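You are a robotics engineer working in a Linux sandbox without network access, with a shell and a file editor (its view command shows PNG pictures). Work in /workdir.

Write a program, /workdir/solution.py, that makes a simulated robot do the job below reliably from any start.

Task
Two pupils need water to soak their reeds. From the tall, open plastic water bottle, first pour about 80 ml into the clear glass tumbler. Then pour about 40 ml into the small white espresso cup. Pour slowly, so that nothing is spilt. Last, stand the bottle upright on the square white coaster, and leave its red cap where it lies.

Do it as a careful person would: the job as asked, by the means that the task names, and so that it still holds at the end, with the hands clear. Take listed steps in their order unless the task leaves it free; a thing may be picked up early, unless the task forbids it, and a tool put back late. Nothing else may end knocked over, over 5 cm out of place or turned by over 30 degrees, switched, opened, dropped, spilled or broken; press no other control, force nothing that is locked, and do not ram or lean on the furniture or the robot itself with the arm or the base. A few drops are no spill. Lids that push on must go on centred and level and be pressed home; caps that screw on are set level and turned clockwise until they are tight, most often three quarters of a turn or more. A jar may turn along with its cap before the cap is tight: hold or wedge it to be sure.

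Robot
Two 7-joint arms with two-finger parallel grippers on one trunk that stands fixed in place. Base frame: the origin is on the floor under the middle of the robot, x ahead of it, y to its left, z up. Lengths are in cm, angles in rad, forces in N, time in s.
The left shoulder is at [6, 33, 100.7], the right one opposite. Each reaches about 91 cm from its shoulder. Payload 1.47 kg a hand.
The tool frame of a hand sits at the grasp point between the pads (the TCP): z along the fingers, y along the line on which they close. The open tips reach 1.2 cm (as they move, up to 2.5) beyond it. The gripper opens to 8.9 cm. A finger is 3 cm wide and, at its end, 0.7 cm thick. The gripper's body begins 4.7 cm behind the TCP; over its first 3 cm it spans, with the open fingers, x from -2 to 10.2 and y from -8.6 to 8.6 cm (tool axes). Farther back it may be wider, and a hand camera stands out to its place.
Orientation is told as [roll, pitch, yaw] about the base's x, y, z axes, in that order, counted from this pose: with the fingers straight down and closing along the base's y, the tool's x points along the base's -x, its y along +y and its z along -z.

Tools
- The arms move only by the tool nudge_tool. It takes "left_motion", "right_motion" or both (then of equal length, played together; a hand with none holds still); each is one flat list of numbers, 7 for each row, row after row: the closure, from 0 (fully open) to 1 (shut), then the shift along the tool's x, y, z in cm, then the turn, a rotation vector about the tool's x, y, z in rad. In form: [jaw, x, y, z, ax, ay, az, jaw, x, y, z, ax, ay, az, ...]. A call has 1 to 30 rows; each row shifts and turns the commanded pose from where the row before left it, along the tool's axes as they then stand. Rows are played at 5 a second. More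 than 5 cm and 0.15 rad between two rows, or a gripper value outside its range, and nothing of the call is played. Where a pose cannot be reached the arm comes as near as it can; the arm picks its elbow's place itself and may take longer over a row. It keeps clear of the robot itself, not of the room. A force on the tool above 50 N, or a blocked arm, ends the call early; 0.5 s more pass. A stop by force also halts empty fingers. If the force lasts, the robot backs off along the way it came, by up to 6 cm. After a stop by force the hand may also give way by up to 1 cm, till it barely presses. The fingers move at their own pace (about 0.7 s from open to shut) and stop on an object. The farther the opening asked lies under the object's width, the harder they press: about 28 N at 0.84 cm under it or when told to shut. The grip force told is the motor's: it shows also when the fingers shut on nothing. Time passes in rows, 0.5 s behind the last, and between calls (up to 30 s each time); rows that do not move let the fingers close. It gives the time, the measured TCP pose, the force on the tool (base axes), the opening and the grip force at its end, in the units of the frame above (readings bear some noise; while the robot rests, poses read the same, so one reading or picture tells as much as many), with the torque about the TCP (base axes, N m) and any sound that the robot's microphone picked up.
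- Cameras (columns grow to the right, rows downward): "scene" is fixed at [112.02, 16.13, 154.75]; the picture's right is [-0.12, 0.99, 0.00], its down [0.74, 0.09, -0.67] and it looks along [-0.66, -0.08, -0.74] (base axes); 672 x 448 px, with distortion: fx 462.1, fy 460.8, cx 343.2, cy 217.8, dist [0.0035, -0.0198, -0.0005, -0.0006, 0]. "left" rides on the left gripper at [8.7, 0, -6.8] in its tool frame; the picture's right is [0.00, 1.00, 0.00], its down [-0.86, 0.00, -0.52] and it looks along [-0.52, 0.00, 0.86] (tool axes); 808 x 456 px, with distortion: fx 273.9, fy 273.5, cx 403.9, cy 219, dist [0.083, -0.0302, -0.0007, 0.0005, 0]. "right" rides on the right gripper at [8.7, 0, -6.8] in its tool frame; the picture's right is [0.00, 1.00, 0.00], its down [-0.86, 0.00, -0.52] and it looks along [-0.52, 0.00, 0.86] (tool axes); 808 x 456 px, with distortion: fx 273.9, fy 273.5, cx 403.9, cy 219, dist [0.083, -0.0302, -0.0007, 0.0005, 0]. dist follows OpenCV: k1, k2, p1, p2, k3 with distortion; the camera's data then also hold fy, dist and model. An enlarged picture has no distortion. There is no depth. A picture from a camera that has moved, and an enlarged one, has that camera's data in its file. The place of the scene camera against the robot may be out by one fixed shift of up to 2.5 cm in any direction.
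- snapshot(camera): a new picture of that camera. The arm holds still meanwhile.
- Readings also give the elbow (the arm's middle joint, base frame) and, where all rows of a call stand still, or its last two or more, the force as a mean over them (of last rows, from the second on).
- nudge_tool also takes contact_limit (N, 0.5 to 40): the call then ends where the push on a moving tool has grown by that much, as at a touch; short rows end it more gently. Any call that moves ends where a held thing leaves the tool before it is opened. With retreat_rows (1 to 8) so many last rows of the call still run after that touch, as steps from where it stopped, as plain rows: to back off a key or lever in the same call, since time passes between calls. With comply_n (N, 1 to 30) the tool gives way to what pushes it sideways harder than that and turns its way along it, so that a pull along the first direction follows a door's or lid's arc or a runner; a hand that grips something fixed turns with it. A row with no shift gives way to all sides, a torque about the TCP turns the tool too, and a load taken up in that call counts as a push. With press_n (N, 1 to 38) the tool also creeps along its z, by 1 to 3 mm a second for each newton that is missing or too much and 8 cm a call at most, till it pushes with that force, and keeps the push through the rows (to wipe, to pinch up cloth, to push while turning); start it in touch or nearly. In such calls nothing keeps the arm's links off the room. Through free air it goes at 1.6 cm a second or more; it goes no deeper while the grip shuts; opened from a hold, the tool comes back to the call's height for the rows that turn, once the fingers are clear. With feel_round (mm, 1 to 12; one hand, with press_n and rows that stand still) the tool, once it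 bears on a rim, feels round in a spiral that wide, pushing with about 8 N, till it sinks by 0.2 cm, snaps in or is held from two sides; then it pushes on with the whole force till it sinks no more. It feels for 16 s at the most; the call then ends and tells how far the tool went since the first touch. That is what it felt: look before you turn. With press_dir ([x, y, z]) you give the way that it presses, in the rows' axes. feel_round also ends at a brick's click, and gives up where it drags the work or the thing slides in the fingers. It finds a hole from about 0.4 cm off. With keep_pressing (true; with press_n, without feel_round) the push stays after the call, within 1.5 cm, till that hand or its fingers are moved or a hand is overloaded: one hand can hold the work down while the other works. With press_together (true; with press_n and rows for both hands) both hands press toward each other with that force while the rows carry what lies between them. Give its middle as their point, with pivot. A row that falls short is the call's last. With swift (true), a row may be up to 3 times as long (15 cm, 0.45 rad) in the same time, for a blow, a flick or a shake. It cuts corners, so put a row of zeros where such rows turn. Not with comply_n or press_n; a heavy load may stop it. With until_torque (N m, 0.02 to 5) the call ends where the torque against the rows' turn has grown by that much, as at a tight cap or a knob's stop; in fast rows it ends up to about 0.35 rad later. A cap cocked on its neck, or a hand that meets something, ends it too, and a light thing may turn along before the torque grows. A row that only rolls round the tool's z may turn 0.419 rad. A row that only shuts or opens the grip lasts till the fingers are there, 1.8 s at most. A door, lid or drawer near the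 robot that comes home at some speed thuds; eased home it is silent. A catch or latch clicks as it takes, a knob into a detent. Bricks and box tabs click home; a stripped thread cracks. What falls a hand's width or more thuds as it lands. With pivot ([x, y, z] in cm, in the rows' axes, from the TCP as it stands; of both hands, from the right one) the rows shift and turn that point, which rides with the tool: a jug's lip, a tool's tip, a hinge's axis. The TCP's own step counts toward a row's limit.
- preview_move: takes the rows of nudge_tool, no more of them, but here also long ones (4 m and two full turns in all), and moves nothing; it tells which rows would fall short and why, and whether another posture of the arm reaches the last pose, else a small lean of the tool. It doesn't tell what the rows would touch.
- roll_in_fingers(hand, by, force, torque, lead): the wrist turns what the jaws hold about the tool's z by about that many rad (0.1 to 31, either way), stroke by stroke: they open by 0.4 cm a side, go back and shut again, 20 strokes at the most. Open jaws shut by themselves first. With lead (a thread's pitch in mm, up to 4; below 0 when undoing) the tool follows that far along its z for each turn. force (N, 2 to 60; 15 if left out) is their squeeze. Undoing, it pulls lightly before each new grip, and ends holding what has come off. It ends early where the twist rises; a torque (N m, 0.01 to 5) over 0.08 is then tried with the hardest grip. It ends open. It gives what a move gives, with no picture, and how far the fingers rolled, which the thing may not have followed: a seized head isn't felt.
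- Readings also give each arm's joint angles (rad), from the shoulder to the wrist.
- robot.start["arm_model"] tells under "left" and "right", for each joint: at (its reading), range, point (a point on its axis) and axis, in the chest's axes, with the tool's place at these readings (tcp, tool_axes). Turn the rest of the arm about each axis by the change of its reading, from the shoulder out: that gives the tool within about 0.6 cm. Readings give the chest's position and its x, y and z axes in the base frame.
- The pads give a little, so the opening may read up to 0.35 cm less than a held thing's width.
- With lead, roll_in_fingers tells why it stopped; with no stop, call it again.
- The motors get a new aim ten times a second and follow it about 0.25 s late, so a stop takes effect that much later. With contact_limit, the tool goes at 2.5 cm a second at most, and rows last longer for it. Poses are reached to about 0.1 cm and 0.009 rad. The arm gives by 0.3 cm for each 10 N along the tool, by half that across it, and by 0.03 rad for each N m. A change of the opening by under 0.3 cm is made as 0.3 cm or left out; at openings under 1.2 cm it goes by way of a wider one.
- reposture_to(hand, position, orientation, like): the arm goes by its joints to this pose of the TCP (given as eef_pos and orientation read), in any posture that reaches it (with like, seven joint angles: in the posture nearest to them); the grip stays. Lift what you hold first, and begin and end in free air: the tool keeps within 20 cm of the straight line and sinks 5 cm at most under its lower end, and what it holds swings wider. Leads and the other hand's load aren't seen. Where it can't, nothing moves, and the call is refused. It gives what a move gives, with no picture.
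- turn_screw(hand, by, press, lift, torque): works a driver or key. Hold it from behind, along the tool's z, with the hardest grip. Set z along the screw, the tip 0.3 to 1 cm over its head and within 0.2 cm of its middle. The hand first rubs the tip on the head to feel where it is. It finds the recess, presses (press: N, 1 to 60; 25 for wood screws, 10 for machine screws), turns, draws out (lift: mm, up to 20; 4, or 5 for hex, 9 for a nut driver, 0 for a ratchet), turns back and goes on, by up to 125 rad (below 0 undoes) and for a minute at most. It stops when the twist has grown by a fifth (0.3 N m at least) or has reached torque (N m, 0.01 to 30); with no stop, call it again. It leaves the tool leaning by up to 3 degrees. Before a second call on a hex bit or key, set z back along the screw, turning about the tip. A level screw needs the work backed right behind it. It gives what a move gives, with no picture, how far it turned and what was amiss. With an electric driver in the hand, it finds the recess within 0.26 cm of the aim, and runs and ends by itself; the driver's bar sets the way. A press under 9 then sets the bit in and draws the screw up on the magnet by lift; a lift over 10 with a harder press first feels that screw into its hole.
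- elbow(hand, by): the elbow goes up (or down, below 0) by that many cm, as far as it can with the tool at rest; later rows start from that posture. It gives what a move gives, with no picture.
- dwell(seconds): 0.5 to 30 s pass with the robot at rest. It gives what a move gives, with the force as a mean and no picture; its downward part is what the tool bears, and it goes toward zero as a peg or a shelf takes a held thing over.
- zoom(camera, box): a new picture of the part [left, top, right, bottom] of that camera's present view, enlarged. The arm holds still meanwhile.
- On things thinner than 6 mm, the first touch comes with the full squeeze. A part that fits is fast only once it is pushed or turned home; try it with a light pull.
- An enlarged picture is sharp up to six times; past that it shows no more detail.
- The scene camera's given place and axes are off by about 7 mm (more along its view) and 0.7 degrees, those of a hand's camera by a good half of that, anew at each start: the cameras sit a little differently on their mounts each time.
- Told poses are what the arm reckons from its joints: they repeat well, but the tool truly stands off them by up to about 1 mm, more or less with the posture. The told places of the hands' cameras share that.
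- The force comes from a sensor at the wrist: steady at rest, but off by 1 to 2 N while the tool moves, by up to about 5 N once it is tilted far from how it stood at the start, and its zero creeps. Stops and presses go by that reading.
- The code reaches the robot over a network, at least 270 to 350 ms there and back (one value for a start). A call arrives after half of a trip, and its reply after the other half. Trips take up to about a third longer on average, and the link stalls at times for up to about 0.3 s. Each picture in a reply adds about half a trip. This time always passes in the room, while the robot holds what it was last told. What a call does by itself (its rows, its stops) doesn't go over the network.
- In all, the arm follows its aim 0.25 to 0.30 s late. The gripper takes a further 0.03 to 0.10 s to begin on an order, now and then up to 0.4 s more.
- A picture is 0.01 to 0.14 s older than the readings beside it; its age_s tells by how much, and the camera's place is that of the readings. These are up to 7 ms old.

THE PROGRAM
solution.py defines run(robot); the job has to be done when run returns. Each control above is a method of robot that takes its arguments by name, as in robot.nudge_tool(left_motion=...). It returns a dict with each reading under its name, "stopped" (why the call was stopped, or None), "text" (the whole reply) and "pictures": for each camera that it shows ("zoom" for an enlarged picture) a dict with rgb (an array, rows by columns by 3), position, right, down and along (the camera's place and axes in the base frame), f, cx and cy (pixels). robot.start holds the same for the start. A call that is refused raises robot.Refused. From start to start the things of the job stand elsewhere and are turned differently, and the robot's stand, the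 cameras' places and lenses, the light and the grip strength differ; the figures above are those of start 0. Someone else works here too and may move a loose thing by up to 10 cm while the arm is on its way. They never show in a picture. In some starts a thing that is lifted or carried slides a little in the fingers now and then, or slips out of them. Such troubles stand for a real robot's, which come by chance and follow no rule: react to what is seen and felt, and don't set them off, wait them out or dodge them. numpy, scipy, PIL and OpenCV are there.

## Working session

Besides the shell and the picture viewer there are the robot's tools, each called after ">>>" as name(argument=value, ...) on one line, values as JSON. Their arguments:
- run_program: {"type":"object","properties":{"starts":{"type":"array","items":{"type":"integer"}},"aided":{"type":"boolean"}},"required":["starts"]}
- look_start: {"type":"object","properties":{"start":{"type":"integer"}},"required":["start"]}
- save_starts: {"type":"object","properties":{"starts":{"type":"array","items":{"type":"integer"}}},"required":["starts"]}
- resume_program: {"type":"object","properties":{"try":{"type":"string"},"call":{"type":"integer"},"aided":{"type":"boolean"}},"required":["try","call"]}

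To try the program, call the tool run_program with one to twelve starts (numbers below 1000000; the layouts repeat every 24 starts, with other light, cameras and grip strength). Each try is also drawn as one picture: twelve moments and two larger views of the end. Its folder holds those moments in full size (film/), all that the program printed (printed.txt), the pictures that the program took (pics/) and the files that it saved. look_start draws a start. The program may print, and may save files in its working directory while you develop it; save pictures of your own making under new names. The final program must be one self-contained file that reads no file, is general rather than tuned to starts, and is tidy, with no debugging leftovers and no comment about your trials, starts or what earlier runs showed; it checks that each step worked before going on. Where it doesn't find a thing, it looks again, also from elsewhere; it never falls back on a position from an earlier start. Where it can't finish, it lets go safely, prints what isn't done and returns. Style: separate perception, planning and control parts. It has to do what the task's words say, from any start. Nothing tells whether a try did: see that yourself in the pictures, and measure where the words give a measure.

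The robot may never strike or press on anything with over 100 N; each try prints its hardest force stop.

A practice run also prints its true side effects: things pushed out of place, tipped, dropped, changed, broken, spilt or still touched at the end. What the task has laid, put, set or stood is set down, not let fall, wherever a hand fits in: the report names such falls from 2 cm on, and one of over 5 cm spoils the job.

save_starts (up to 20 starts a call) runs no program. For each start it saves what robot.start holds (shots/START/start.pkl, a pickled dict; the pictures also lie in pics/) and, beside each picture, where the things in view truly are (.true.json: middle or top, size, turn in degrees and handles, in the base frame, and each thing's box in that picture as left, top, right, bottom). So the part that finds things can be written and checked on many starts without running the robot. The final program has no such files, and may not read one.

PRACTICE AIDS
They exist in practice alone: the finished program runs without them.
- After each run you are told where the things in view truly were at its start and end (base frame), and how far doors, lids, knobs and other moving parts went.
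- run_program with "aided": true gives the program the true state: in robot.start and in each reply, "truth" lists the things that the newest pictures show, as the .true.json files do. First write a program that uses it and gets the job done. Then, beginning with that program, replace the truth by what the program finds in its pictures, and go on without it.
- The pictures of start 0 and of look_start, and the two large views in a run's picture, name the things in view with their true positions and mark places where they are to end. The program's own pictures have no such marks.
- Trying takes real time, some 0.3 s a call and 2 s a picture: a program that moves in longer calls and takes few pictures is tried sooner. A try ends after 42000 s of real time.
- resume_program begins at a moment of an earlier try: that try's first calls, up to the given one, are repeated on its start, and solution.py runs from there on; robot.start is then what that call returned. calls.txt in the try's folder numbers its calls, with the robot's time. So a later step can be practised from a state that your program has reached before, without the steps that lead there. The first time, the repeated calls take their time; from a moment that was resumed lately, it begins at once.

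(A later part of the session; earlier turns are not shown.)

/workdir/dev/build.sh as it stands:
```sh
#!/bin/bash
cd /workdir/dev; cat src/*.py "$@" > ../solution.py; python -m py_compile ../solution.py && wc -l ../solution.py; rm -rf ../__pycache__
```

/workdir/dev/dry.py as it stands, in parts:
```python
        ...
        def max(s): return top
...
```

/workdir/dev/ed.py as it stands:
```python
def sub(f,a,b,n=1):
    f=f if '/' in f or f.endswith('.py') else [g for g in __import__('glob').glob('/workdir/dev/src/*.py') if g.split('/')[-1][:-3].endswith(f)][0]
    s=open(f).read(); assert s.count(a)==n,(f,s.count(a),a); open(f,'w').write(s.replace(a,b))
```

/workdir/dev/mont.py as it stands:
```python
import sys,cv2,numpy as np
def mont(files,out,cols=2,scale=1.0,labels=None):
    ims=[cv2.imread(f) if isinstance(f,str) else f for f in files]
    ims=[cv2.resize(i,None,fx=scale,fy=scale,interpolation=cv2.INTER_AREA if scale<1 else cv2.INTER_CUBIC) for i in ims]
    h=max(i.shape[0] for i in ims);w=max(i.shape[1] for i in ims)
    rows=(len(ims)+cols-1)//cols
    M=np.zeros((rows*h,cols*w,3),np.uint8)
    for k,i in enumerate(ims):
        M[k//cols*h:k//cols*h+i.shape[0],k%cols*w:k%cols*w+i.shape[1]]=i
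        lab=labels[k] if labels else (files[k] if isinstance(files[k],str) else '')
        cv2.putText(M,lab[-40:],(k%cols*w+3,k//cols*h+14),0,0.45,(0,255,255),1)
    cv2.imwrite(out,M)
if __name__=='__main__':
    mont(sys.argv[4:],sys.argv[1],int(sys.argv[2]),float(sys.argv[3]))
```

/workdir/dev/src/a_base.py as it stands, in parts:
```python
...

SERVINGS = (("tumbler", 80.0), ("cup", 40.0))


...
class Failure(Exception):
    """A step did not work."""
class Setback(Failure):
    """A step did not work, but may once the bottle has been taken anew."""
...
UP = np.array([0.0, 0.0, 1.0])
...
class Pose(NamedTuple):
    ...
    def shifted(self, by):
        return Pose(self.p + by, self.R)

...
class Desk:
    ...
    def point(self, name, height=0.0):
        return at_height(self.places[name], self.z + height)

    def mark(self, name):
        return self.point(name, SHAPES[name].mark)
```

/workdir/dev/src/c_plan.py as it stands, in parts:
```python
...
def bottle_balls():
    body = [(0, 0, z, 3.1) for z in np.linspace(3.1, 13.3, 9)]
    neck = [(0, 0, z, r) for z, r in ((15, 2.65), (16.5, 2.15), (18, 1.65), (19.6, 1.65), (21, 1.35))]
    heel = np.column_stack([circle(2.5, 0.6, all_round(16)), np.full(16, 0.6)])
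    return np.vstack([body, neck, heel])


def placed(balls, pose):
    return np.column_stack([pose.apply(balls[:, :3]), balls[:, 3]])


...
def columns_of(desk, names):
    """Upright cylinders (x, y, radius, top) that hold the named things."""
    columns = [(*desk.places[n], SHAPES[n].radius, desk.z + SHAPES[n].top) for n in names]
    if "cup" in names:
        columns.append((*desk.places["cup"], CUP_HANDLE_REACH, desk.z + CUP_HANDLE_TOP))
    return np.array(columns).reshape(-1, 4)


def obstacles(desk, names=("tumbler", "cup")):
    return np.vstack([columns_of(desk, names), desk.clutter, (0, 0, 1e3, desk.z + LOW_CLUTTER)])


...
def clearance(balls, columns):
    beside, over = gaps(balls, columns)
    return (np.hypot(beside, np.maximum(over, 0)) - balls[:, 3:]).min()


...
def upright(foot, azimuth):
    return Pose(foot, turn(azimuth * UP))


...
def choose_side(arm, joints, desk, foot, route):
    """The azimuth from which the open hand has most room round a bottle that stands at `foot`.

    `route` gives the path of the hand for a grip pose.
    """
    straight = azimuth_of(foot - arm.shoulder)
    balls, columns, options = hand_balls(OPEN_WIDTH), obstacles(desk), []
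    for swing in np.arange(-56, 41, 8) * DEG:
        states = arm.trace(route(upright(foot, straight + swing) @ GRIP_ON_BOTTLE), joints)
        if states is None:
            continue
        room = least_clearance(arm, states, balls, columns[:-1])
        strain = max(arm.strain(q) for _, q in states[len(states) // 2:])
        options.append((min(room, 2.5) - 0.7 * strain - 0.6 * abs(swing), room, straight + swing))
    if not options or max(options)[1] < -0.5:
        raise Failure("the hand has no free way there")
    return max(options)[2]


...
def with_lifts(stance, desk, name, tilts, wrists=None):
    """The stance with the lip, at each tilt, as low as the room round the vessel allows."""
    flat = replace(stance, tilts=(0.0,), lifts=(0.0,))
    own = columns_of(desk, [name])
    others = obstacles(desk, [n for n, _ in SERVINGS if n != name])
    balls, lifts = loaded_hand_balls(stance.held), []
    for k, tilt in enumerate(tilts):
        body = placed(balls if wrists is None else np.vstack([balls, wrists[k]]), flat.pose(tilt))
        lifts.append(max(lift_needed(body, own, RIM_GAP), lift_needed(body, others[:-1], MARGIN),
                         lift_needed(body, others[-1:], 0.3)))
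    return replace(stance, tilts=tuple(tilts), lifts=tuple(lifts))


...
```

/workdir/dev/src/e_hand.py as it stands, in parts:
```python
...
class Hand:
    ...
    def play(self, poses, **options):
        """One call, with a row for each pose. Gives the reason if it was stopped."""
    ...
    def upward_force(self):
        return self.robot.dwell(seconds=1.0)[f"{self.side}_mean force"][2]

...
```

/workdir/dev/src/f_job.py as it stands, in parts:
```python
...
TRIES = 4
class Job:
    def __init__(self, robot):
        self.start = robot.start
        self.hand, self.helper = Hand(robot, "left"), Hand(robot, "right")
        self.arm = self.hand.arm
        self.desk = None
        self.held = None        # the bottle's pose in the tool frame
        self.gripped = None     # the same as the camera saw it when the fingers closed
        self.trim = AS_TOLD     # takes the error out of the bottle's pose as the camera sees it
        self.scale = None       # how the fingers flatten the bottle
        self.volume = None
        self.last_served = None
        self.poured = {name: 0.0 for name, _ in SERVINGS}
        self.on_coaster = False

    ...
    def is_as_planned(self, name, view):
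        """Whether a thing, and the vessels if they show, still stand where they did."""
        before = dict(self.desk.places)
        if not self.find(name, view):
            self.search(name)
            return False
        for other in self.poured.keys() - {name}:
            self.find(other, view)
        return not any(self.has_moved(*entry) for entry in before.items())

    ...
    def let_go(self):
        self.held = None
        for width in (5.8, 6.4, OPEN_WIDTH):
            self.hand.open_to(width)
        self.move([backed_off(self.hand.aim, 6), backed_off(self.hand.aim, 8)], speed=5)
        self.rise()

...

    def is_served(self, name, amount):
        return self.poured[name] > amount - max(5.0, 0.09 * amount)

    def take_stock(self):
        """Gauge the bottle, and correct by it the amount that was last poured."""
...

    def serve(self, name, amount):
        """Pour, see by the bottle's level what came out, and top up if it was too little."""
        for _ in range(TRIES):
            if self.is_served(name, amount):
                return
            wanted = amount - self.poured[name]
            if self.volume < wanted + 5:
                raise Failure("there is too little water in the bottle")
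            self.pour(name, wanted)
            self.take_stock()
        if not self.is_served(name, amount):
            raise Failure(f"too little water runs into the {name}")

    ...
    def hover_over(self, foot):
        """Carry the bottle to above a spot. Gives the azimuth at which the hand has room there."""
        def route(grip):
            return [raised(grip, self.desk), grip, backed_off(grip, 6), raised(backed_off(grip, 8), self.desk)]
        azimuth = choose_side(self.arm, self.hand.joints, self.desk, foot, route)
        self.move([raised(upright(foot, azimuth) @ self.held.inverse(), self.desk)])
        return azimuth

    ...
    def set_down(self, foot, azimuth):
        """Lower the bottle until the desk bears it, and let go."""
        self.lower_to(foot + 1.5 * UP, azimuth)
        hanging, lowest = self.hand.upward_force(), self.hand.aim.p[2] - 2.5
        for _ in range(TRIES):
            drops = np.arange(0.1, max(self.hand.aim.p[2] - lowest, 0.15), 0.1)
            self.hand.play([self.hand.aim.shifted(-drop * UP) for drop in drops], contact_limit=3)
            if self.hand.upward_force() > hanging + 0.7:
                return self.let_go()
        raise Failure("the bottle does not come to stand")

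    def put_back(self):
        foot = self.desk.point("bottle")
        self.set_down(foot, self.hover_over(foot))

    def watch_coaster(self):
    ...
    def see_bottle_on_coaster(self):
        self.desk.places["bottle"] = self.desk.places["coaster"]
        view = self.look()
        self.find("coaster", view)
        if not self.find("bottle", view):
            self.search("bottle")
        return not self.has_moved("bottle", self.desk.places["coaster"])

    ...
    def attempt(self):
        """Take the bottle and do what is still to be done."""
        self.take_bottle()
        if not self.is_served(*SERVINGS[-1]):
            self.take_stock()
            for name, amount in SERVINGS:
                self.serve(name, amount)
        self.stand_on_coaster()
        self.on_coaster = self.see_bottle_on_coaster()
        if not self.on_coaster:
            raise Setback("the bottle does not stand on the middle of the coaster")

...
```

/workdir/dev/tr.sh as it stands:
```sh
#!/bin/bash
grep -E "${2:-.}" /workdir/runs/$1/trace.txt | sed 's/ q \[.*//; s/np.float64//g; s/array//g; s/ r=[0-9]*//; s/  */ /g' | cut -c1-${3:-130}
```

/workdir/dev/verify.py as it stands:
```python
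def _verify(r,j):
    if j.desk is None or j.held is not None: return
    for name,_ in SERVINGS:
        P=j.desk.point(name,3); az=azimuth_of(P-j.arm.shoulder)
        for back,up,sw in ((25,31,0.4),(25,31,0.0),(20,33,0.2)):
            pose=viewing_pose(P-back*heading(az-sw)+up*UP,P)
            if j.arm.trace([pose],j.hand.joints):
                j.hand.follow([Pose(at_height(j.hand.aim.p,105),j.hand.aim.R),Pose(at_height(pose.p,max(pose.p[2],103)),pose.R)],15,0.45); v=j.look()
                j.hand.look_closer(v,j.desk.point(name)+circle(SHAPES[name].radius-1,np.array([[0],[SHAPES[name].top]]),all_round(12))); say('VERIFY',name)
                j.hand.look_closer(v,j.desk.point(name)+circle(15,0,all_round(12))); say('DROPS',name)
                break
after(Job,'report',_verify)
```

```bash
cd /workdir/dev && for s in 26 27 33; do echo == $s; ./tr.sh 011_start$s "FAKE|spot|confirm|side|stance|MOVED|STOP|NONE|force" 110; done
```

```text
== 26
#12 t=25.3 spot coaster 2.0 1.51 [-0.66 -0.63]
#13 t=57.8 FAKE bottle [-8.18 0.73] [66.55 -0.64]
#13 t=57.8 side -53 swing -24
#16 t=63.3 confirm bottle share 1.00 None
#16 t=63.3 spot bottle 13.0 1.60 [-0.1 0.11]
#16 t=63.3 confirm tumbler share 1.00 [-0.21 0.1 ]
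#16 t=63.3 confirm cup share 1.00 [-0.36 0.25]
#16 t=63.3 side -35 swing -8
#19 t=67.6 confirm bottle share 1.00 [ 0.02 -0.12]
#19 t=67.6 confirm tumbler share 1.00 [-0.12 0.01]
#19 t=67.6 confirm cup share 1.00 [-0.25 0.1 ]
#45 t=102.0 FAKE tumbler [6.12 3.83] [91.31 9.74]
#45 t=102.0 stance az -88 spin 62 [6.34 5.24 4.18 3.21 2.37 1.74 1.21 1.06 0.96]
#48 t=114.0 confirm tumbler share 1.00 None
#48 t=114.0 spot tumbler 13.0 0.39 [ 1.53 14.84]
#51 t=122.9 confirm tumbler share 1.00 None
#51 t=122.9 spot tumbler 13.0 1.32 [ 0.41 -0.93]
#53 t=125.7 stance az -67 spin 62 [7.58 6.16 5.03 3.91 2.78 1.74 1.21 1.06 0.96]
#56 t=136.3 confirm tumbler share 1.00 [ 0.25 -0.33]
#56 t=136.3 confirm cup share 0.26 None
#56 t=136.3 spot cup 13.0 0.38 [-0.41 -1.51]
#58 t=140.4 confirm tumbler share 0.83 [ 0.26 -0.41]
#58 t=140.4 confirm cup share 0.00 None
#58 t=140.4 spot cup 13.0 0.10 [ 3.11 -12.41]
#63 t=148.7 confirm tumbler share 0.73 [ 0.18 -0.45]
#69 t=159.5 FAKE cup [-0.88 9.84] [84.52 31.14]
#69 t=159.5 stance az -86 spin 62 [8.9 7.87 6.81 5.72 4.61 3.49 2.35 1.51 1.21]
#72 t=172.3 confirm cup share 1.00 None
#72 t=172.3 spot cup 13.0 0.48 [ 0.33 -0.11]
#75 t=181.4 confirm cup share 1.00 None
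#75 t=181.4 spot cup 13.0 1.45 [ 0.76 -0.72]
#77 t=184.3 stance az -94 spin 50 [8.9 7.87 6.81 5.72 4.61 3.49 2.35 1.59 1.21]
#80 t=195.8 confirm cup share 1.00 [ 0.13 -0.31]
#80 t=195.8 confirm tumbler share 0.00 None
#80 t=195.8 spot tumbler 13.0 0.14 [3.6 9.81]
#82 t=200.1 confirm cup share 0.72 [-0.06 -0.2 ]
#82 t=200.1 confirm tumbler share 0.00 None
#82 t=200.1 spot tumbler 13.0 0.00 [-1.72 12.25]
#87 t=208.3 confirm cup share 0.67 [-0.04 -0.2 ]
#89 t=215.7 side -43 swing -16
#93 t=228.0 force -0.89 [74.42 -1.6 89.18]
#94 t=231.6 STOPPED stopped in row 14 (left hand): the force on the tool changed by as much as was asked; the 
#95 t=233.4 force 1.5 [74.38 -1.53 88.18]
#99 t=240.3 MOVED water bottle [73.9, -1.1, 85.8] [73.2, -0.5, 85.6] hand [74.38 -1.53 88.19]
#101 t=243.9 side -43 swing -16
#104 t=248.5 confirm bottle share 1.00 None
#104 t=248.5 spot bottle 13.0 1.58 [-0.18 -0.09]
#104 t=248.5 confirm tumbler share 0.86 [-0.34 0.02]
#104 t=248.5 confirm cup share 0.93 [-0.45 0.09]
#104 t=248.5 side -43 swing -16
#107 t=252.1 confirm bottle share 1.00 [-0.21 0.01]
#107 t=252.1 confirm tumbler share 0.97 [-0.32 -0.06]
#107 t=252.1 confirm cup share 1.00 [-0.52 0.09]
#133 t=286.3 FAKE coaster [-6.82 -4.36] [ 43.59 -12.77]
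#133 t=286.3 side -27 swing 24
#135 t=293.7 confirm coaster share 1.00 None
#135 t=293.7 spot coaster 13.0 1.51 [ 0.28 -0.35]
#135 t=293.7 side -19 swing 24
#137 t=297.4 confirm coaster share 1.00 [ 0.31 -0.31]
#140 t=301.8 confirm coaster share 0.83 [ 0.24 -0.4 ]
#143 t=306.9 force -0.66 [50.63 -8.32 90.47]
#144 t=311.5 STOPPED stopped in row 19 (left hand): the force on the tool changed by as much as was asked; the
#145 t=313.4 force 1.61 [50.72 -8.42 88.93]
#151 t=323.5 confirm coaster share 1.00 [-0.14 -0.2 ]
#151 t=323.5 confirm bottle share 1.00 [-0.05 -0.3 ]
== 27
#12 t=27.1 spot coaster 2.0 1.51 [-0.28 -1.04]
#13 t=60.0 FAKE bottle [ 2.74 -8.6 ] [67.14 -9.69]
#13 t=60.0 side -83 swing -48
#16 t=66.6 confirm bottle share 1.00 None
#16 t=66.6 spot bottle 13.0 1.98 [-0.1 0.12]
#16 t=66.6 confirm tumbler share 0.00 None
#16 t=66.6 spot tumbler 13.0 0.00 [ -4.17 -11.09]
#16 t=66.6 confirm cup share 0.00 None
#16 t=66.6 spot cup 13.0 0.05 [ -4.02 -11.05]
#16 t=66.6 side -62 swing -32
#19 t=71.6 confirm bottle share 1.00 [-0.12 0.15]
#19 t=71.6 confirm tumbler share 0.60 [-0.37 0.15]
#19 t=71.6 confirm cup share 0.37 None
#19 t=71.6 spot cup 13.0 0.96 [-0.98 0.03]
#20 t=71.6 spot cup 1.0 0.76 [-1.05 0.03]
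#46 t=109.4 FAKE tumbler [ 3.57 -7.25] [84.7 13.2]
#46 t=109.4 stance az -99 spin 50 [5.3 4.21 3.08 1.93 1.59 1.4 1.22 1.07 0.96]
#49 t=123.9 confirm tumbler share 1.00 None
#49 t=123.9 spot tumbler 13.0 2.22 [-0.11 -0.19]
#49 t=123.9 confirm cup share 0.00 None
#49 t=123.9 spot cup 13.0 0.22 [12.28 2.53]
#51 t=130.1 stance az -95 spin 50 [5.3 4.21 3.08 1.93 1.59 1.4 1.22 1.07 0.96]
#53 t=138.3 confirm tumbler share 1.00 [-0.11 -0.09]
#53 t=138.3 confirm cup share 0.00 None
#53 t=138.3 spot cup 13.0 0.19 [11.94 3.2 ]
#55 t=142.3 confirm tumbler share 0.59 [-0.02 -0.09]
#55 t=142.3 confirm cup share 0.00 None
#55 t=142.3 spot cup 13.0 0.12 [11.53 2.97]
#60 t=151.8 confirm tumbler share 0.59 [-0.02 -0.08]
#65 t=164.8 side -30 swing 0
#69 t=176.0 force -2.18 [64.56 -1.1 89.15]
#70 t=180.8 STOPPED stopped in row 19 (left hand): the force on the tool changed by as much as was asked; the 
#71 t=182.7 force 0.11 [64.61 -1.09 87.57]
#77 t=194.3 side -30 swing 0
#80 t=197.9 confirm bottle share 1.00 [-0.15 0.02]
#80 t=197.9 confirm tumbler share 1.00 [-0.36 0.06]
#80 t=197.9 confirm cup share 0.00 None
#80 t=197.9 spot cup 13.0 0.13 [7.34 1.5 ]
#102 t=228.4 side -30 swing 0
#106 t=238.0 force -2.02 [64.39 -1.05 89.9 ]
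#107 t=241.8 STOPPED stopped in row 14 (left hand): the force on the tool changed by as much as was asked; the
#108 t=243.7 force 0.1 [64.42 -1.03 88.86]
#114 t=255.3 side -30 swing 0
#117 t=258.9 confirm bottle share 1.00 [-0.19 0.01]
#117 t=258.9 confirm tumbler share 1.00 [-0.38 0.06]
#117 t=258.9 confirm cup share 0.00 None
#117 t=258.9 spot cup 13.0 0.12 [7.55 1.68]
#139 t=289.5 side -30 swing 0
#143 t=299.1 force -2.07 [64.76 -1.22 90.7 ]
#144 t=303.9 STOPPED stopped in row 19 (left hand): the force on the tool changed by as much as was asked; the
#145 t=305.7 force 0.15 [64.63 -1.18 89.21]
#151 t=317.6 side -30 swing 0
#154 t=321.3 confirm bottle share 1.00 [-0.12 0.04]
#154 t=321.3 confirm tumbler share 1.00 [-0.38 0.02]
#154 t=321.3 confirm cup share 0.00 None
#154 t=321.3 spot cup 13.0 0.12 [7.73 1.62]
#183 t=362.5 FAKE cup [-5.52 -5.11] [63.83 12.18]
#183 t=362.5 stance az -105 spin 50 [8.9 7.87 6.82 5.73 4.63 3.51 2.37 1.56 1.21]
#186 t=374.8 confirm cup share 1.00 None
#186 t=374.8 spot cup 13.0 1.75 [-0.15 -0.29]
#186 t=374.8 confirm tumbler share 0.00 None
#186 t=374.8 spot tumbler 13.0 0.16 [-13.26 -1.47]
#188 t=381.3 stance az -99 spin 62 [8.9 7.87 6.81 5.73 4.63 3.51 2.37 1.64 1.21]
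#190 t=388.9 confirm cup share 1.00 [-0.15 -0.26]
#190 t=388.9 confirm tumbler share 0.00 None
#190 t=388.9 spot tumbler 13.0 0.58 [-11.33 -2.17]
#191 t=388.9 spot tumbler 1.0 0.31 [-10.98 -2.04]
#193 t=394.4 confirm cup share 1.00 [-0.11 -0.22]
#193 t=394.4 confirm tumbler share 0.00 None
#193 t=394.4 spot tumbler 13.0 0.18 [-12.01 -1.81]
#198 t=402.7 confirm cup share 1.00 [-0.11 -0.23]
#204 t=414.7 FAKE coaster [3.11 6.97] [53.24 4.07]
#204 t=414.7 side -23 swing 8
#206 t=421.8 confirm coaster share 1.00 None
#206 t=421.8 spot coaster 13.0 1.50 [-0.08 -0.1 ]
#206 t=421.8 side -39 swing 0
#208 t=425.7 confirm coaster share 1.00 [-0.08 -0.12]
#211 t=430.6 confirm coaster share 0.81 [-0.08 -0.13]
#214 t=436.1 force -2.07 [50.23 -2.97 89.04]
#215 t=441.1 STOPPED stopped in row 20 (left hand): the force on the tool changed by as much as was asked; the
#216 t=443.0 force 0.1 [50.23 -2.96 87.49]
#222 t=453.6 confirm coaster share 1.00 [-0.23 -0.07]
#222 t=453.6 confirm bottle share 1.00 [ 0.03 -0.12]
== 33
#12 t=25.2 spot coaster 2.0 1.51 [-0.03 -0.63]
#13 t=57.6 FAKE bottle [ 5.86 -6.62] [ 74.72 -15.05]
#13 t=57.6 side -67 swing -32
#16 t=63.9 confirm bottle share 1.00 None
#16 t=63.9 spot bottle 13.0 2.03 [-0.03 -0.06]
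#16 t=63.9 confirm tumbler share 0.38 [-0.06 0.07]
#16 t=63.9 confirm cup share 0.00 None
#16 t=63.9 spot cup 13.0 0.07 [ 6.54 -11.19]
#16 t=63.9 side -65 swing -32
#19 t=67.8 confirm bottle share 1.00 [-0.05 -0.03]
#19 t=67.8 confirm tumbler share 1.00 [-0.2 -0.01]
#19 t=67.8 confirm cup share 0.20 None
#19 t=67.8 spot cup 13.0 0.16 [0.25 0. ]
#45 t=103.6 FAKE tumbler [ 1.8 -8.71] [90.1 0.48]
#46 t=108.9 side -65 swing -32
#50 t=118.6 force -2.1 [68.86 -8.42 88.08]
#51 t=123.2 STOPPED stopped in row 19 (left hand): the force on the tool changed by as much as was asked; the 
#52 t=125.0 force 0.09 [68.83 -8.47 86.58]
#60 t=141.0 confirm bottle share 1.00 [-0.04 0.14]
#61 t=142.6 side -73 swing -40
#64 t=148.3 confirm bottle share 1.00 [0.05 0.02]
#64 t=148.3 confirm tumbler share 1.00 None
#64 t=148.3 spot tumbler 13.0 1.21 [-0.04 -0.03]
#64 t=148.3 confirm cup share 0.00 None
#64 t=148.3 spot cup 13.0 0.04 [ 6.62 -5.69]
#64 t=148.3 side -65 swing -32
#67 t=152.3 confirm bottle share 1.00 [0.03 0. ]
#67 t=152.3 confirm tumbler share 1.00 [-0.18 -0.06]
#67 t=152.3 confirm cup share 0.24 None
#67 t=152.3 spot cup 13.0 0.24 [ 0.26 -0.01]
#93 t=187.7 stance az 44 spin -62 [5.3 4.25 3.18 2.08 1.63 1.44 1.26 1.1 1. ]
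#95 t=197.3 confirm tumbler share 1.00 [-0.18 0.02]
#95 t=197.3 confirm cup share 0.00 None
#95 t=197.3 spot cup 13.0 0.18 [ 1.61 -11.99]
#97 t=201.4 confirm tumbler share 1.00 [-0.08 -0.05]
#97 t=201.4 confirm cup share 0.00 None
#97 t=201.4 spot cup 13.0 0.12 [ 1.9 -11.71]
#102 t=209.8 confirm tumbler share 1.00 [-0.07 -0.08]
#107 t=216.4 FAKE cup [-6.59 -3.59] [79.37 18.17]
#107 t=216.4 stance az -96 spin 50 [8.9 7.92 6.92 5.89 4.84 3.78 2.7 1.75 1.33]
#110 t=230.4 confirm cup share 1.00 None
#110 t=230.4 spot cup 13.0 1.61 [-0. 0.]
#110 t=230.4 confirm tumbler share 0.31 [-0.28 0.08]
#112 t=236.2 stance az -93 spin 50 [8.9 7.92 6.92 5.89 4.84 3.78 2.7 1.75 1.33]
#114 t=244.0 confirm cup share 1.00 [ 0.11 -0.01]
#114 t=244.0 confirm tumbler share 0.00 None
#114 t=244.0 spot tumbler 13.0 0.26 [1.95 9.01]
#116 t=248.4 confirm cup share 0.82 [ 0.09 -0.02]
#116 t=248.4 confirm tumbler share 0.00 None
#116 t=248.4 spot tumbler 13.0 0.13 [-4.28 11.28]
#121 t=256.4 confirm cup share 0.87 [ 0.11 -0.03]
#128 t=269.5 FAKE coaster [-5.45 -6.17] [ 48.26 -12.51]
#128 t=269.5 side -63 swing -16
#131 t=281.1 confirm coaster share 1.00 None
#131 t=281.1 spot coaster 13.0 1.49 [-0. 0.04]
#131 t=281.1 side -56 swing -16
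#133 t=284.9 confirm coaster share 1.00 [0. 0.04]
#136 t=289.6 confirm coaster share 0.83 [0. 0.04]
#139 t=294.6 force -2.51 [53.69 -6.26 88.32]
#140 t=298.9 STOPPED stopped in row 17 (left hand): the force on the tool changed by as much as was asked; the
#141 t=300.7 force 0.35 [53.74 -6.31 86.87]
#147 t=311.0 confirm coaster share 1.00 [-0.02 -0.02]
#147 t=311.0 confirm bottle share 1.00 [ 0.14 -0.22]
```

```bash
cd /workdir/dev && ./tr.sh 011_start11 "." 170 | tail -25; echo; ./tr.sh 011_start31 "." 170 | tail -12
```

```text
#48 t=112.1 spot cup 13.0 0.11 [9.07 7.89]
#50 t=116.1 hold [ 0.15 0. -0.25] [ 0.12 -21.88 -0.28] 5.6 11.3 err [ 0.19 -0.08 0.15]
#52 t=122.4 hold [ 0.1 0. -0.12] [ 0.12 -22.38 -0.28] 5.53 8.9 err [ 0.18 -0.03 0.25]
#52 t=122.4 side -33 swing -8
#54 t=128.6 hold [ 0.07 0. -0.05] [ 0.11 -23.38 -0.28] 5.6 11.3 err [ 0.16 -0.17 0.4 ]
#56 t=135.2 force -3.04 [68.98 3.03 88.06]
#57 t=138.8 STOPPED stopped in row 13 (left hand): the force on the tool changed by as much as was asked; the commanded pose now lies on the row's line, as far along as t
#58 t=140.6 force -2.95 [68.98 3.05 87.1 ]
#59 t=142.2 STOPPED stopped in row 4 (left hand): the force on the tool changed by as much as was asked; the commanded pose now lies on the row's line, as far along as th
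#60 t=144.1 force -2.98 [68.98 3.1 87.1 ]
#61 t=145.7 STOPPED stopped in row 4 (left hand): the force on the tool changed by as much as was asked; the commanded pose now lies on the row's line, as far along as th
#62 t=147.6 force -3.11 [68.94 3.08 87.1 ]
#63 t=149.2 STOPPED stopped in row 4 (left hand): the force on the tool changed by as much as was asked; the commanded pose now lies on the row's line, as far along as th
#64 t=150.9 force -3.03 [68.98 3.06 87.1 ]
#65 t=154.6 side -41 swing -16
#67 t=156.9 hold [ 0.07 0. -0.05] [ 0.11 -23.88 -0.28] 5.6 10.8 err [ 0.08 -0.2 0.45]
#69 t=163.5 force -3.03 [69.01 3.06 88.1 ]
#70 t=167.1 STOPPED stopped in row 14 (left hand): the force on the tool changed by as much as was asked; the commanded pose now lies on the row's line, as far along as t
#71 t=168.9 force -3.06 [68.94 3.09 87.16]
#72 t=170.4 STOPPED stopped in row 4 (left hand): the force on the tool changed by as much as was asked; the commanded pose now lies on the row's line, as far along as th
#73 t=172.3 force -3.11 [68.96 3.07 87.17]
#74 t=173.9 STOPPED stopped in row 4 (left hand): the force on the tool changed by as much as was asked; the commanded pose now lies on the row's line, as far along as th
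#75 t=175.7 force -3.07 [68.92 3.05 87.17]
#76 t=177.3 STOPPED stopped in row 4 (left hand): the force on the tool changed by as much as was asked; the commanded pose now lies on the row's line, as far along as th
#77 t=179.2 force -3.08 [68.95 3.09 87.17]

#12 t=25.1 spot coaster 2.0 1.51 [-0.53 -0.21]
#12 t=25.1 survey z 75.08 {'bottle': ([0.02, 0.06]), 'tumbler': ([-0.17, 0.06]), 'cup': ([ 0.05, -0.05]), 'coaster': ([-0.11, -0.03])} mount [ 0.03 -0.6 0.55] [-0.11 -0.5
#13 t=57.4 FAKE bottle [8.94 1.23] [88.77 -0.21]
```

```bash
cd /workdir/dev && ./tr.sh 011_start26 "hold|width|force|MOVED" 120 | sed -n '1,26p'; echo; ./tr.sh 011_start27 "hold|width|force|MOVED|level" 120
```

```text
#37 t=91.1 width 5.52 5.52
#39 t=93.7 hold [ 0.12 -0.21 0.05] [0.08 0.1 0.03] 5.52 14.7 err [-0.1 -0.12 0.42]
#41 t=97.8 hold [ 0.16 -0.18 0.01] [0.02 0.09 0.03] 5.52 14.7 err [-0.09 -0.15 0.44]
#44 t=102.0 hold [ 0.12 -0.26 0.06] [-0.14 0.1 0.04] 5.52 14.6 err [-0.05 -0.19 0.37]
#48 t=114.0 hold [ 0.08 -0.24 0.03] [-0.14 0.07 0.04] 5.52 15.2 err [-0.16 -0.23 0.1 ]
#53 t=125.7 hold [ 0.06 -0.27 0. ] [-0.26 0.16 0.04] 5.52 15.2 err [-0.05 -0.21 0.42]
#56 t=136.3 hold [ 0.12 -0.24 0.04] [-0.16 0.12 0.03] 5.52 14.9 err [-0.05 -0.29 0.06]
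#58 t=140.4 hold [ 0.13 -0.24 0.03] [-0.08 0.13 0.03] 5.52 14.7 err [ 0.02 -0.26 0.07]
#60 t=144.1 hold [ 0.09 -0.24 0.04] [-0.19 0.12 0.04] 5.52 14.6 err [-0.03 -0.29 -0.01]
#63 t=148.7 hold [ 0.1 -0.26 0.04] [-0.05 0.04 0.03] 5.52 15.3 err [ 0.02 -0.33 0.07]
#65 t=155.3 hold [ 0.11 -0.25 0.06] [-0.12 0.18 0.03] 5.52 15.1 err [-0.15 -0.22 0.4 ]
#68 t=159.5 hold [ 0.09 -0.25 0.02] [0.04 0.12 0.04] 5.52 14.5 err [-0.06 -0.19 0.38]
#72 t=172.3 hold [ 0.09 -0.24 0.05] [-0.18 0.15 0.04] 5.52 14.7 err [-0.16 -0.34 0. ]
#77 t=184.3 hold [-0.12 -0.17 -0.19] [-0.1 -0.59 0.04] 5.45 13.1 err [-0.06 -0.3 0.25]
#80 t=195.8 hold [-0.1 -0.22 -0.27] [-0.01 -0.78 0.04] 5.45 12.7 err [-0.24 -0.24 0.16]
#82 t=200.1 hold [-0.08 -0.22 -0.24] [ 0. -0.87 0.04] 5.45 13.2 err [-0.19 -0.26 0.19]
#84 t=203.9 hold [-0.12 -0.23 -0.27] [-0.04 -0.6 0.04] 5.45 13.1 err [-0.27 -0.23 0.13]
#87 t=208.3 hold [ 0.24 -0.03 -0.42] [ -0.05 -20.38 0.16] 5.48 13.3 err [ 0.34 -0.6 0. ]
#89 t=215.7 hold [ 0.52 -0.04 -0.98] [ -0.05 -23.88 0.19] 5.52 14.3 err [ 0.69 -0.05 0.49]
#91 t=221.6 hold [ 0.46 -0.04 -0.85] [ -0.05 -23.88 0.19] 5.52 14.8 err [ 0.45 -0.57 0.46]
#93 t=228.0 force -0.89 [74.42 -1.6 89.18]
#94 t=231.6 STOPPED stopped in row 14 (left hand): the force on the tool changed by as much as was asked; the commanded 
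#95 t=233.4 force 1.5 [74.38 -1.53 88.18]
#99 t=240.3 MOVED water bottle [73.9, -1.1, 85.8] [73.2, -0.5, 85.6] hand [74.38 -1.53 88.19]
#125 t=274.8 width 5.605 5.48
#127 t=277.4 hold [ 0.14 -0.22 -0.09] [-0.04 0.02 -0.11] 5.48 12.2 err [-0.18 -0.22 0.31]

#38 t=96.4 width 5.609999999999999 5.51
#40 t=99.2 hold [ 0.14 -0.04 -0.07] [ 0.1 -0.09 -0.14] 5.51 14.4 err [-0.12 0.06 0.13]
#42 t=104.8 hold [ 0.2 0. -0.02] [ 0.16 -0.06 -0.14] 5.51 14.7 err [-0.11 0.05 0.13]
#43 t=104.8 level ((8.4), (240.5))
#45 t=109.4 hold [ 0.1 -0.03 -0.04] [ 0.07 0.09 -0.14] 5.56 14.4 err [-0.19 0.04 0.12]
#46 t=109.4 level ((8.41), (240.5))
#49 t=123.9 hold [ 0.03 -0.04 -0.11] [ 0.02 -0.57 -0.14] 5.48 12.7 err [-0.12 -0.03 0.12]
#51 t=130.1 hold [ 0.01 -0.01 -0.11] [ 0.06 -0.69 -0.14] 5.48 12.8 err [-0.14 -0.03 0.16]
#53 t=138.3 hold [-0. -0. -0.06] [ 0.11 -0.61 -0.14] 5.48 13.1 err [-0.09 -0.07 0.16]
#55 t=142.3 hold [ 0.01 -0.04 -0.08] [ 0.07 -0.67 -0.14] 5.48 13.2 err [-0.18 -0.08 0.12]
#57 t=146.4 hold [-0.03 0.02 -0.11] [ 0.18 -0.64 -0.14] 5.48 12.6 err [-0.14 -0.09 0.13]
#60 t=151.8 hold [ 0.03 -0.02 -0.16] [ 0.08 -0.62 -0.14] 5.48 12.7 err [-0.09 -0.11 0.1 ]
#62 t=159.1 hold [-0.06 -0.05 -0.16] [-0.06 -4.63 -0.15] 5.48 13.2 err [-0.07 -0.03 0.08]
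#63 t=159.1 level None
#65 t=164.8 hold [-0.12 0.01 -0.56] [ 0.21 -6.43 -0.13] 5.48 12.9 err [-0.11 0.01 0.16]
#67 t=169.4 hold [-0.14 -0.02 -0.95] [ 0.22 -8.55 -0.12] 5.48 12.3 err [-0.08 -0.01 0.21]
#69 t=176.0 force -2.18 [64.56 -1.1 89.15]
#70 t=180.8 STOPPED stopped in row 19 (left hand): the force on the tool changed by as much as was asked; the commanded 
#71 t=182.7 force 0.11 [64.61 -1.09 87.57]
#98 t=221.9 width 5.655 5.48
#100 t=224.6 hold [ 0.12 -0.07 -0.05] [0.18 0.3 0.44] 5.48 12.3 err [-0.12 0.03 0.08]
#102 t=228.4 hold [ 0.03 0.02 -1.74] [ 0.18 -9.04 0.48] 5.48 12.4 err [ 0. -0.06 0.14]
#104 t=231.5 hold [ 0.03 -0.1 -1.77] [ 0.04 -9. 0.47] 5.48 12.0 err [ 0.03 -0.12 0.18]
#106 t=238.0 force -2.02 [64.39 -1.05 89.9 ]
#107 t=241.8 STOPPED stopped in row 14 (left hand): the force on the tool changed by as much as was asked; the commanded
#108 t=243.7 force 0.1 [64.42 -1.03 88.86]
#135 t=282.7 width 5.655 5.48
#137 t=285.5 hold [ 0.13 -0.03 -0.08] [0.18 0.02 0.11] 5.48 11.9 err [-0.09 0.05 0.12]
#139 t=289.5 hold [ 0.01 0.03 -2.57] [ 0.53 -11.63 0.23] 5.48 11.5 err [0.1 0. 0.16]
#141 t=292.8 hold [ 0.02 -0.03 -2.61] [ 0.39 -11.62 0.24] 5.48 11.9 err [ 0.07 -0.02 0.18]
#143 t=299.1 force -2.07 [64.76 -1.22 90.7 ]
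#144 t=303.9 STOPPED stopped in row 19 (left hand): the force on the tool changed by as much as was asked; the commanded
#145 t=305.7 force 0.15 [64.63 -1.18 89.21]
#172 t=345.9 width 5.609999999999999 5.51
#174 t=348.7 hold [ 0.11 -0.04 0.01] [0.21 0.14 0.03] 5.48 11.7 err [-0.11 0.08 0.14]
#176 t=352.6 hold [ 0.06 -0.05 -0.33] [ 0.05 -2.26 0.03] 5.48 11.7 err [-0.14 0.06 0.1 ]
#177 t=352.6 level None
#179 t=358.1 hold [ 0.05 -0.05 -0.39] [ 0.06 -2.1 0.03] 5.48 11.4 err [-0.1 0.11 0.1 ]
#180 t=358.1 level ((8.35), (238.8))
#182 t=362.5 hold [ 0.09 -0.05 -0.32] [ 0.06 -2.16 0.03] 5.48 11.6 err [-0.05 0.11 0.18]
#183 t=362.5 level ((8.37), (239.5))
#186 t=374.8 hold [ 0.04 -0.02 -0.35] [ 0.03 -2.18 0.03] 5.51 12.3 err [-0.12 -0.13 0.08]
#188 t=381.3 hold [ 0.03 -0.06 -0.26] [ 0.09 -2.05 0.03] 5.48 11.8 err [-0.13 -0.04 0.14]
#190 t=388.9 hold [ 0.05 -0.03 -0.32] [ 0.15 -2.21 0.03] 5.51 12.0 err [-0.18 -0.09 0.05]
#193 t=394.4 hold [ 0.04 -0.02 -0.35] [ 0.05 -2.19 0.03] 5.51 12.3 err [-0.1 -0.07 0.05]
#195 t=398.1 hold [ 0.03 -0.03 -0.36] [ 0.14 -2.1 0.03] 5.51 12.2 err [-0.17 -0.07 0.03]
#198 t=402.7 hold [ 0.07 -0.02 -0.36] [ 0.04 -2.1 0.03] 5.51 11.9 err [-0.11 -0.09 0.11]
#200 t=410.3 hold [ 0.05 -0.05 -0.27] [-0.41 -1.98 0.02] 5.48 12.0 err [-0.15 -0.01 0.14]
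#201 t=410.3 level ((8.38), (239.7))
#203 t=414.7 hold [ 0.06 -0.06 -0.35] [-0.08 -2.24 0.03] 5.48 11.8 err [-0.06 -0.06 0.14]
#204 t=414.7 level ((8.38), (239.8))
#209 t=425.7 hold [-0.04 -0.01 -0.57] [ 0.04 -3.54 0.03] 5.48 11.8 err [-0.14 0.04 0.12]
#212 t=430.6 hold [-0.02 -0.02 -0.56] [-0.01 -3.56 0.03] 5.48 12.1 err [-0.09 0.02 0.19]
#214 t=436.1 force -2.07 [50.23 -2.97 89.04]
#215 t=441.1 STOPPED stopped in row 20 (left hand): the force on the tool changed by as much as was asked; the commanded
#216 t=443.0 force 0.1 [50.23 -2.96 87.49]
```

```bash
cd /workdir/dev && python - <<'E'
from ed import sub
sub('job','''        hanging, lowest = self.hand.upward_force(), self.hand.aim.p[2] - 2.5
        for _ in range(TRIES):
            drops = np.arange(0.1, max(self.hand.aim.p[2] - lowest, 0.15), 0.1)
            self.hand.play([self.hand.aim.shifted(-drop * UP) for drop in drops], contact_limit=3)
            if self.hand.upward_force() > hanging + 0.7:
                return self.let_go()
        raise Failure("the bottle does not come to stand")

    def put_back(self):
        foot = self.desk.point("bottle")
        self.set_down(foot, self.hover_over(foot))
''','''        hanging = self.hand.upward_force()
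        way_down = [self.hand.aim.shifted(-drop * UP) for drop in np.arange(0.1, 3.0, 0.1)]
        self.hand.play(way_down, contact_limit=3)
        for pose in way_down:
            if pose.p[2] < self.hand.aim.p[2]:
                if self.hand.upward_force() > hanging + 0.7:
                    self.desk.places["bottle"] = foot[:2]
                    return self.let_go()
                self.hand.play([pose])
        raise Failure("the bottle does not come to stand")

    def put_back(self):
        """Stand the bottle where it was taken from, or on the coaster if a vessel stands there now."""
        foot = self.desk.point("bottle")
        if clearance(placed(bottle_balls(), upright(foot, 0.0)), columns_of(self.desk, VESSELS)) < -0.5:
            foot = self.desk.mark("coaster")
        self.set_down(foot, self.hover_over(foot))
''')
sub('job','''        self.desk.places["bottle"] = self.desk.places["coaster"]
''','')
sub('base','''SERVINGS = (("tumbler", 80.0), ("cup", 40.0))
''','''SERVINGS = {"tumbler": 80.0, "cup": 40.0}       # in this order
VESSELS = tuple(SERVINGS)
''')
sub('plan','def obstacles(desk, names=("tumbler", "cup")):','def obstacles(desk, names=VESSELS):')
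sub('plan','[n for n, _ in SERVINGS if n != name]','[other for other in VESSELS if other != name]')
sub('plan','raise Failure("the hand has no free way there")','raise Setback("the hand has no free way there")')
sub('job','{name: 0.0 for name, _ in SERVINGS}','dict.fromkeys(VESSELS, 0.0)')
sub('job','for other in self.poured.keys() - {name}:','for other in sorted(set(VESSELS) - {name}):')
sub('job','''    def is_served(self, name, amount):
        return self.poured[name] > amount - max(5.0, 0.09 * amount)
''','''    def is_served(self, name):
        return SERVINGS[name] - self.poured[name] < max(5.0, 0.09 * SERVINGS[name])
''')
sub('job','def serve(self, name, amount):','def serve(self, name):')
sub('job','self.is_served(name, amount)','self.is_served(name)',3)
sub('job','wanted = amount - self.poured[name]','wanted = SERVINGS[name] - self.poured[name]')
sub('job','''        if not self.is_served(*SERVINGS[-1]):
            self.take_stock()
            for name, amount in SERVINGS:
                self.serve(name, amount)
''','''        if not all(map(self.is_served, VESSELS)):
            self.take_stock()
            for name in VESSELS:
                self.serve(name)
''')
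sub('job','for name, amount in SERVINGS:','for name, amount in SERVINGS.items():')
sub('verify.py','for name,_ in SERVINGS','for name in VESSELS')
E
grep -n SERVINGS *.py src/*.py; ./build.sh logwrap.py verify.py; cat common.py | head -50
```

```text
src/a_base.py:21:SERVINGS = {"tumbler": 80.0, "cup": 40.0}       # in this order
src/a_base.py:22:VESSELS = tuple(SERVINGS)
src/f_job.py:275:        return SERVINGS[name] - self.poured[name] < max(5.0, 0.09 * SERVINGS[name])
src/f_job.py:294:            wanted = SERVINGS[name] - self.poured[name]
src/f_job.py:396:        for name, amount in SERVINGS.items():
1508 ../solution.py
import pickle,time,glob,sys,os,json
exec(''.join(open(f).read() for f in sorted(glob.glob('/workdir/dev/src/*.py'))))
from mont import mont
np.set_printoptions(precision=2,suppress=True,linewidth=170)
def cams(R): return pickle.load(open(f'/workdir/runs/{R}/cams.pkl','rb'))
def pic(R,n):
    c=dict(cams(R)[n]); c['rgb']=cv2.imread(f'/workdir/runs/{R}/my_{n}.png')[...,::-1]; return c
def true_xy(T,name):
    t=T[{'bottle':'water bottle','cup':'espresso cup'}.get(name,name)]
    p=np.array(t['centre'][:2])
    return p-1.2*heading(t['yaw']*DEG)[:2] if name=='cup' else p
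def load(R):
    L=pickle.load(open(f'/workdir/runs/{R}/log.pkl','rb')); return [l for l in L if l[0] not in ('plan','gauge')],L
def lview(R,n,calls=None,cam=None,block=True):
    e=(calls or load(R)[0])[n][2]; cam=cam or next(iter(e['cams'])); c=dict(e['cams'][cam]); c['rgb']=cv2.imread(f'/workdir/runs/{R}/my_{n:03d}_{cam}.png')[...,::-1]
    b=hand_balls(e['opening']) if e['held'] is None else loaded_hand_balls(Pose(*e['held']))
    return View(c,Pose(*e['rmount' if cam=='right' else 'mount']),placed(b,Pose(*e['tool'])) if block else ()),e
```

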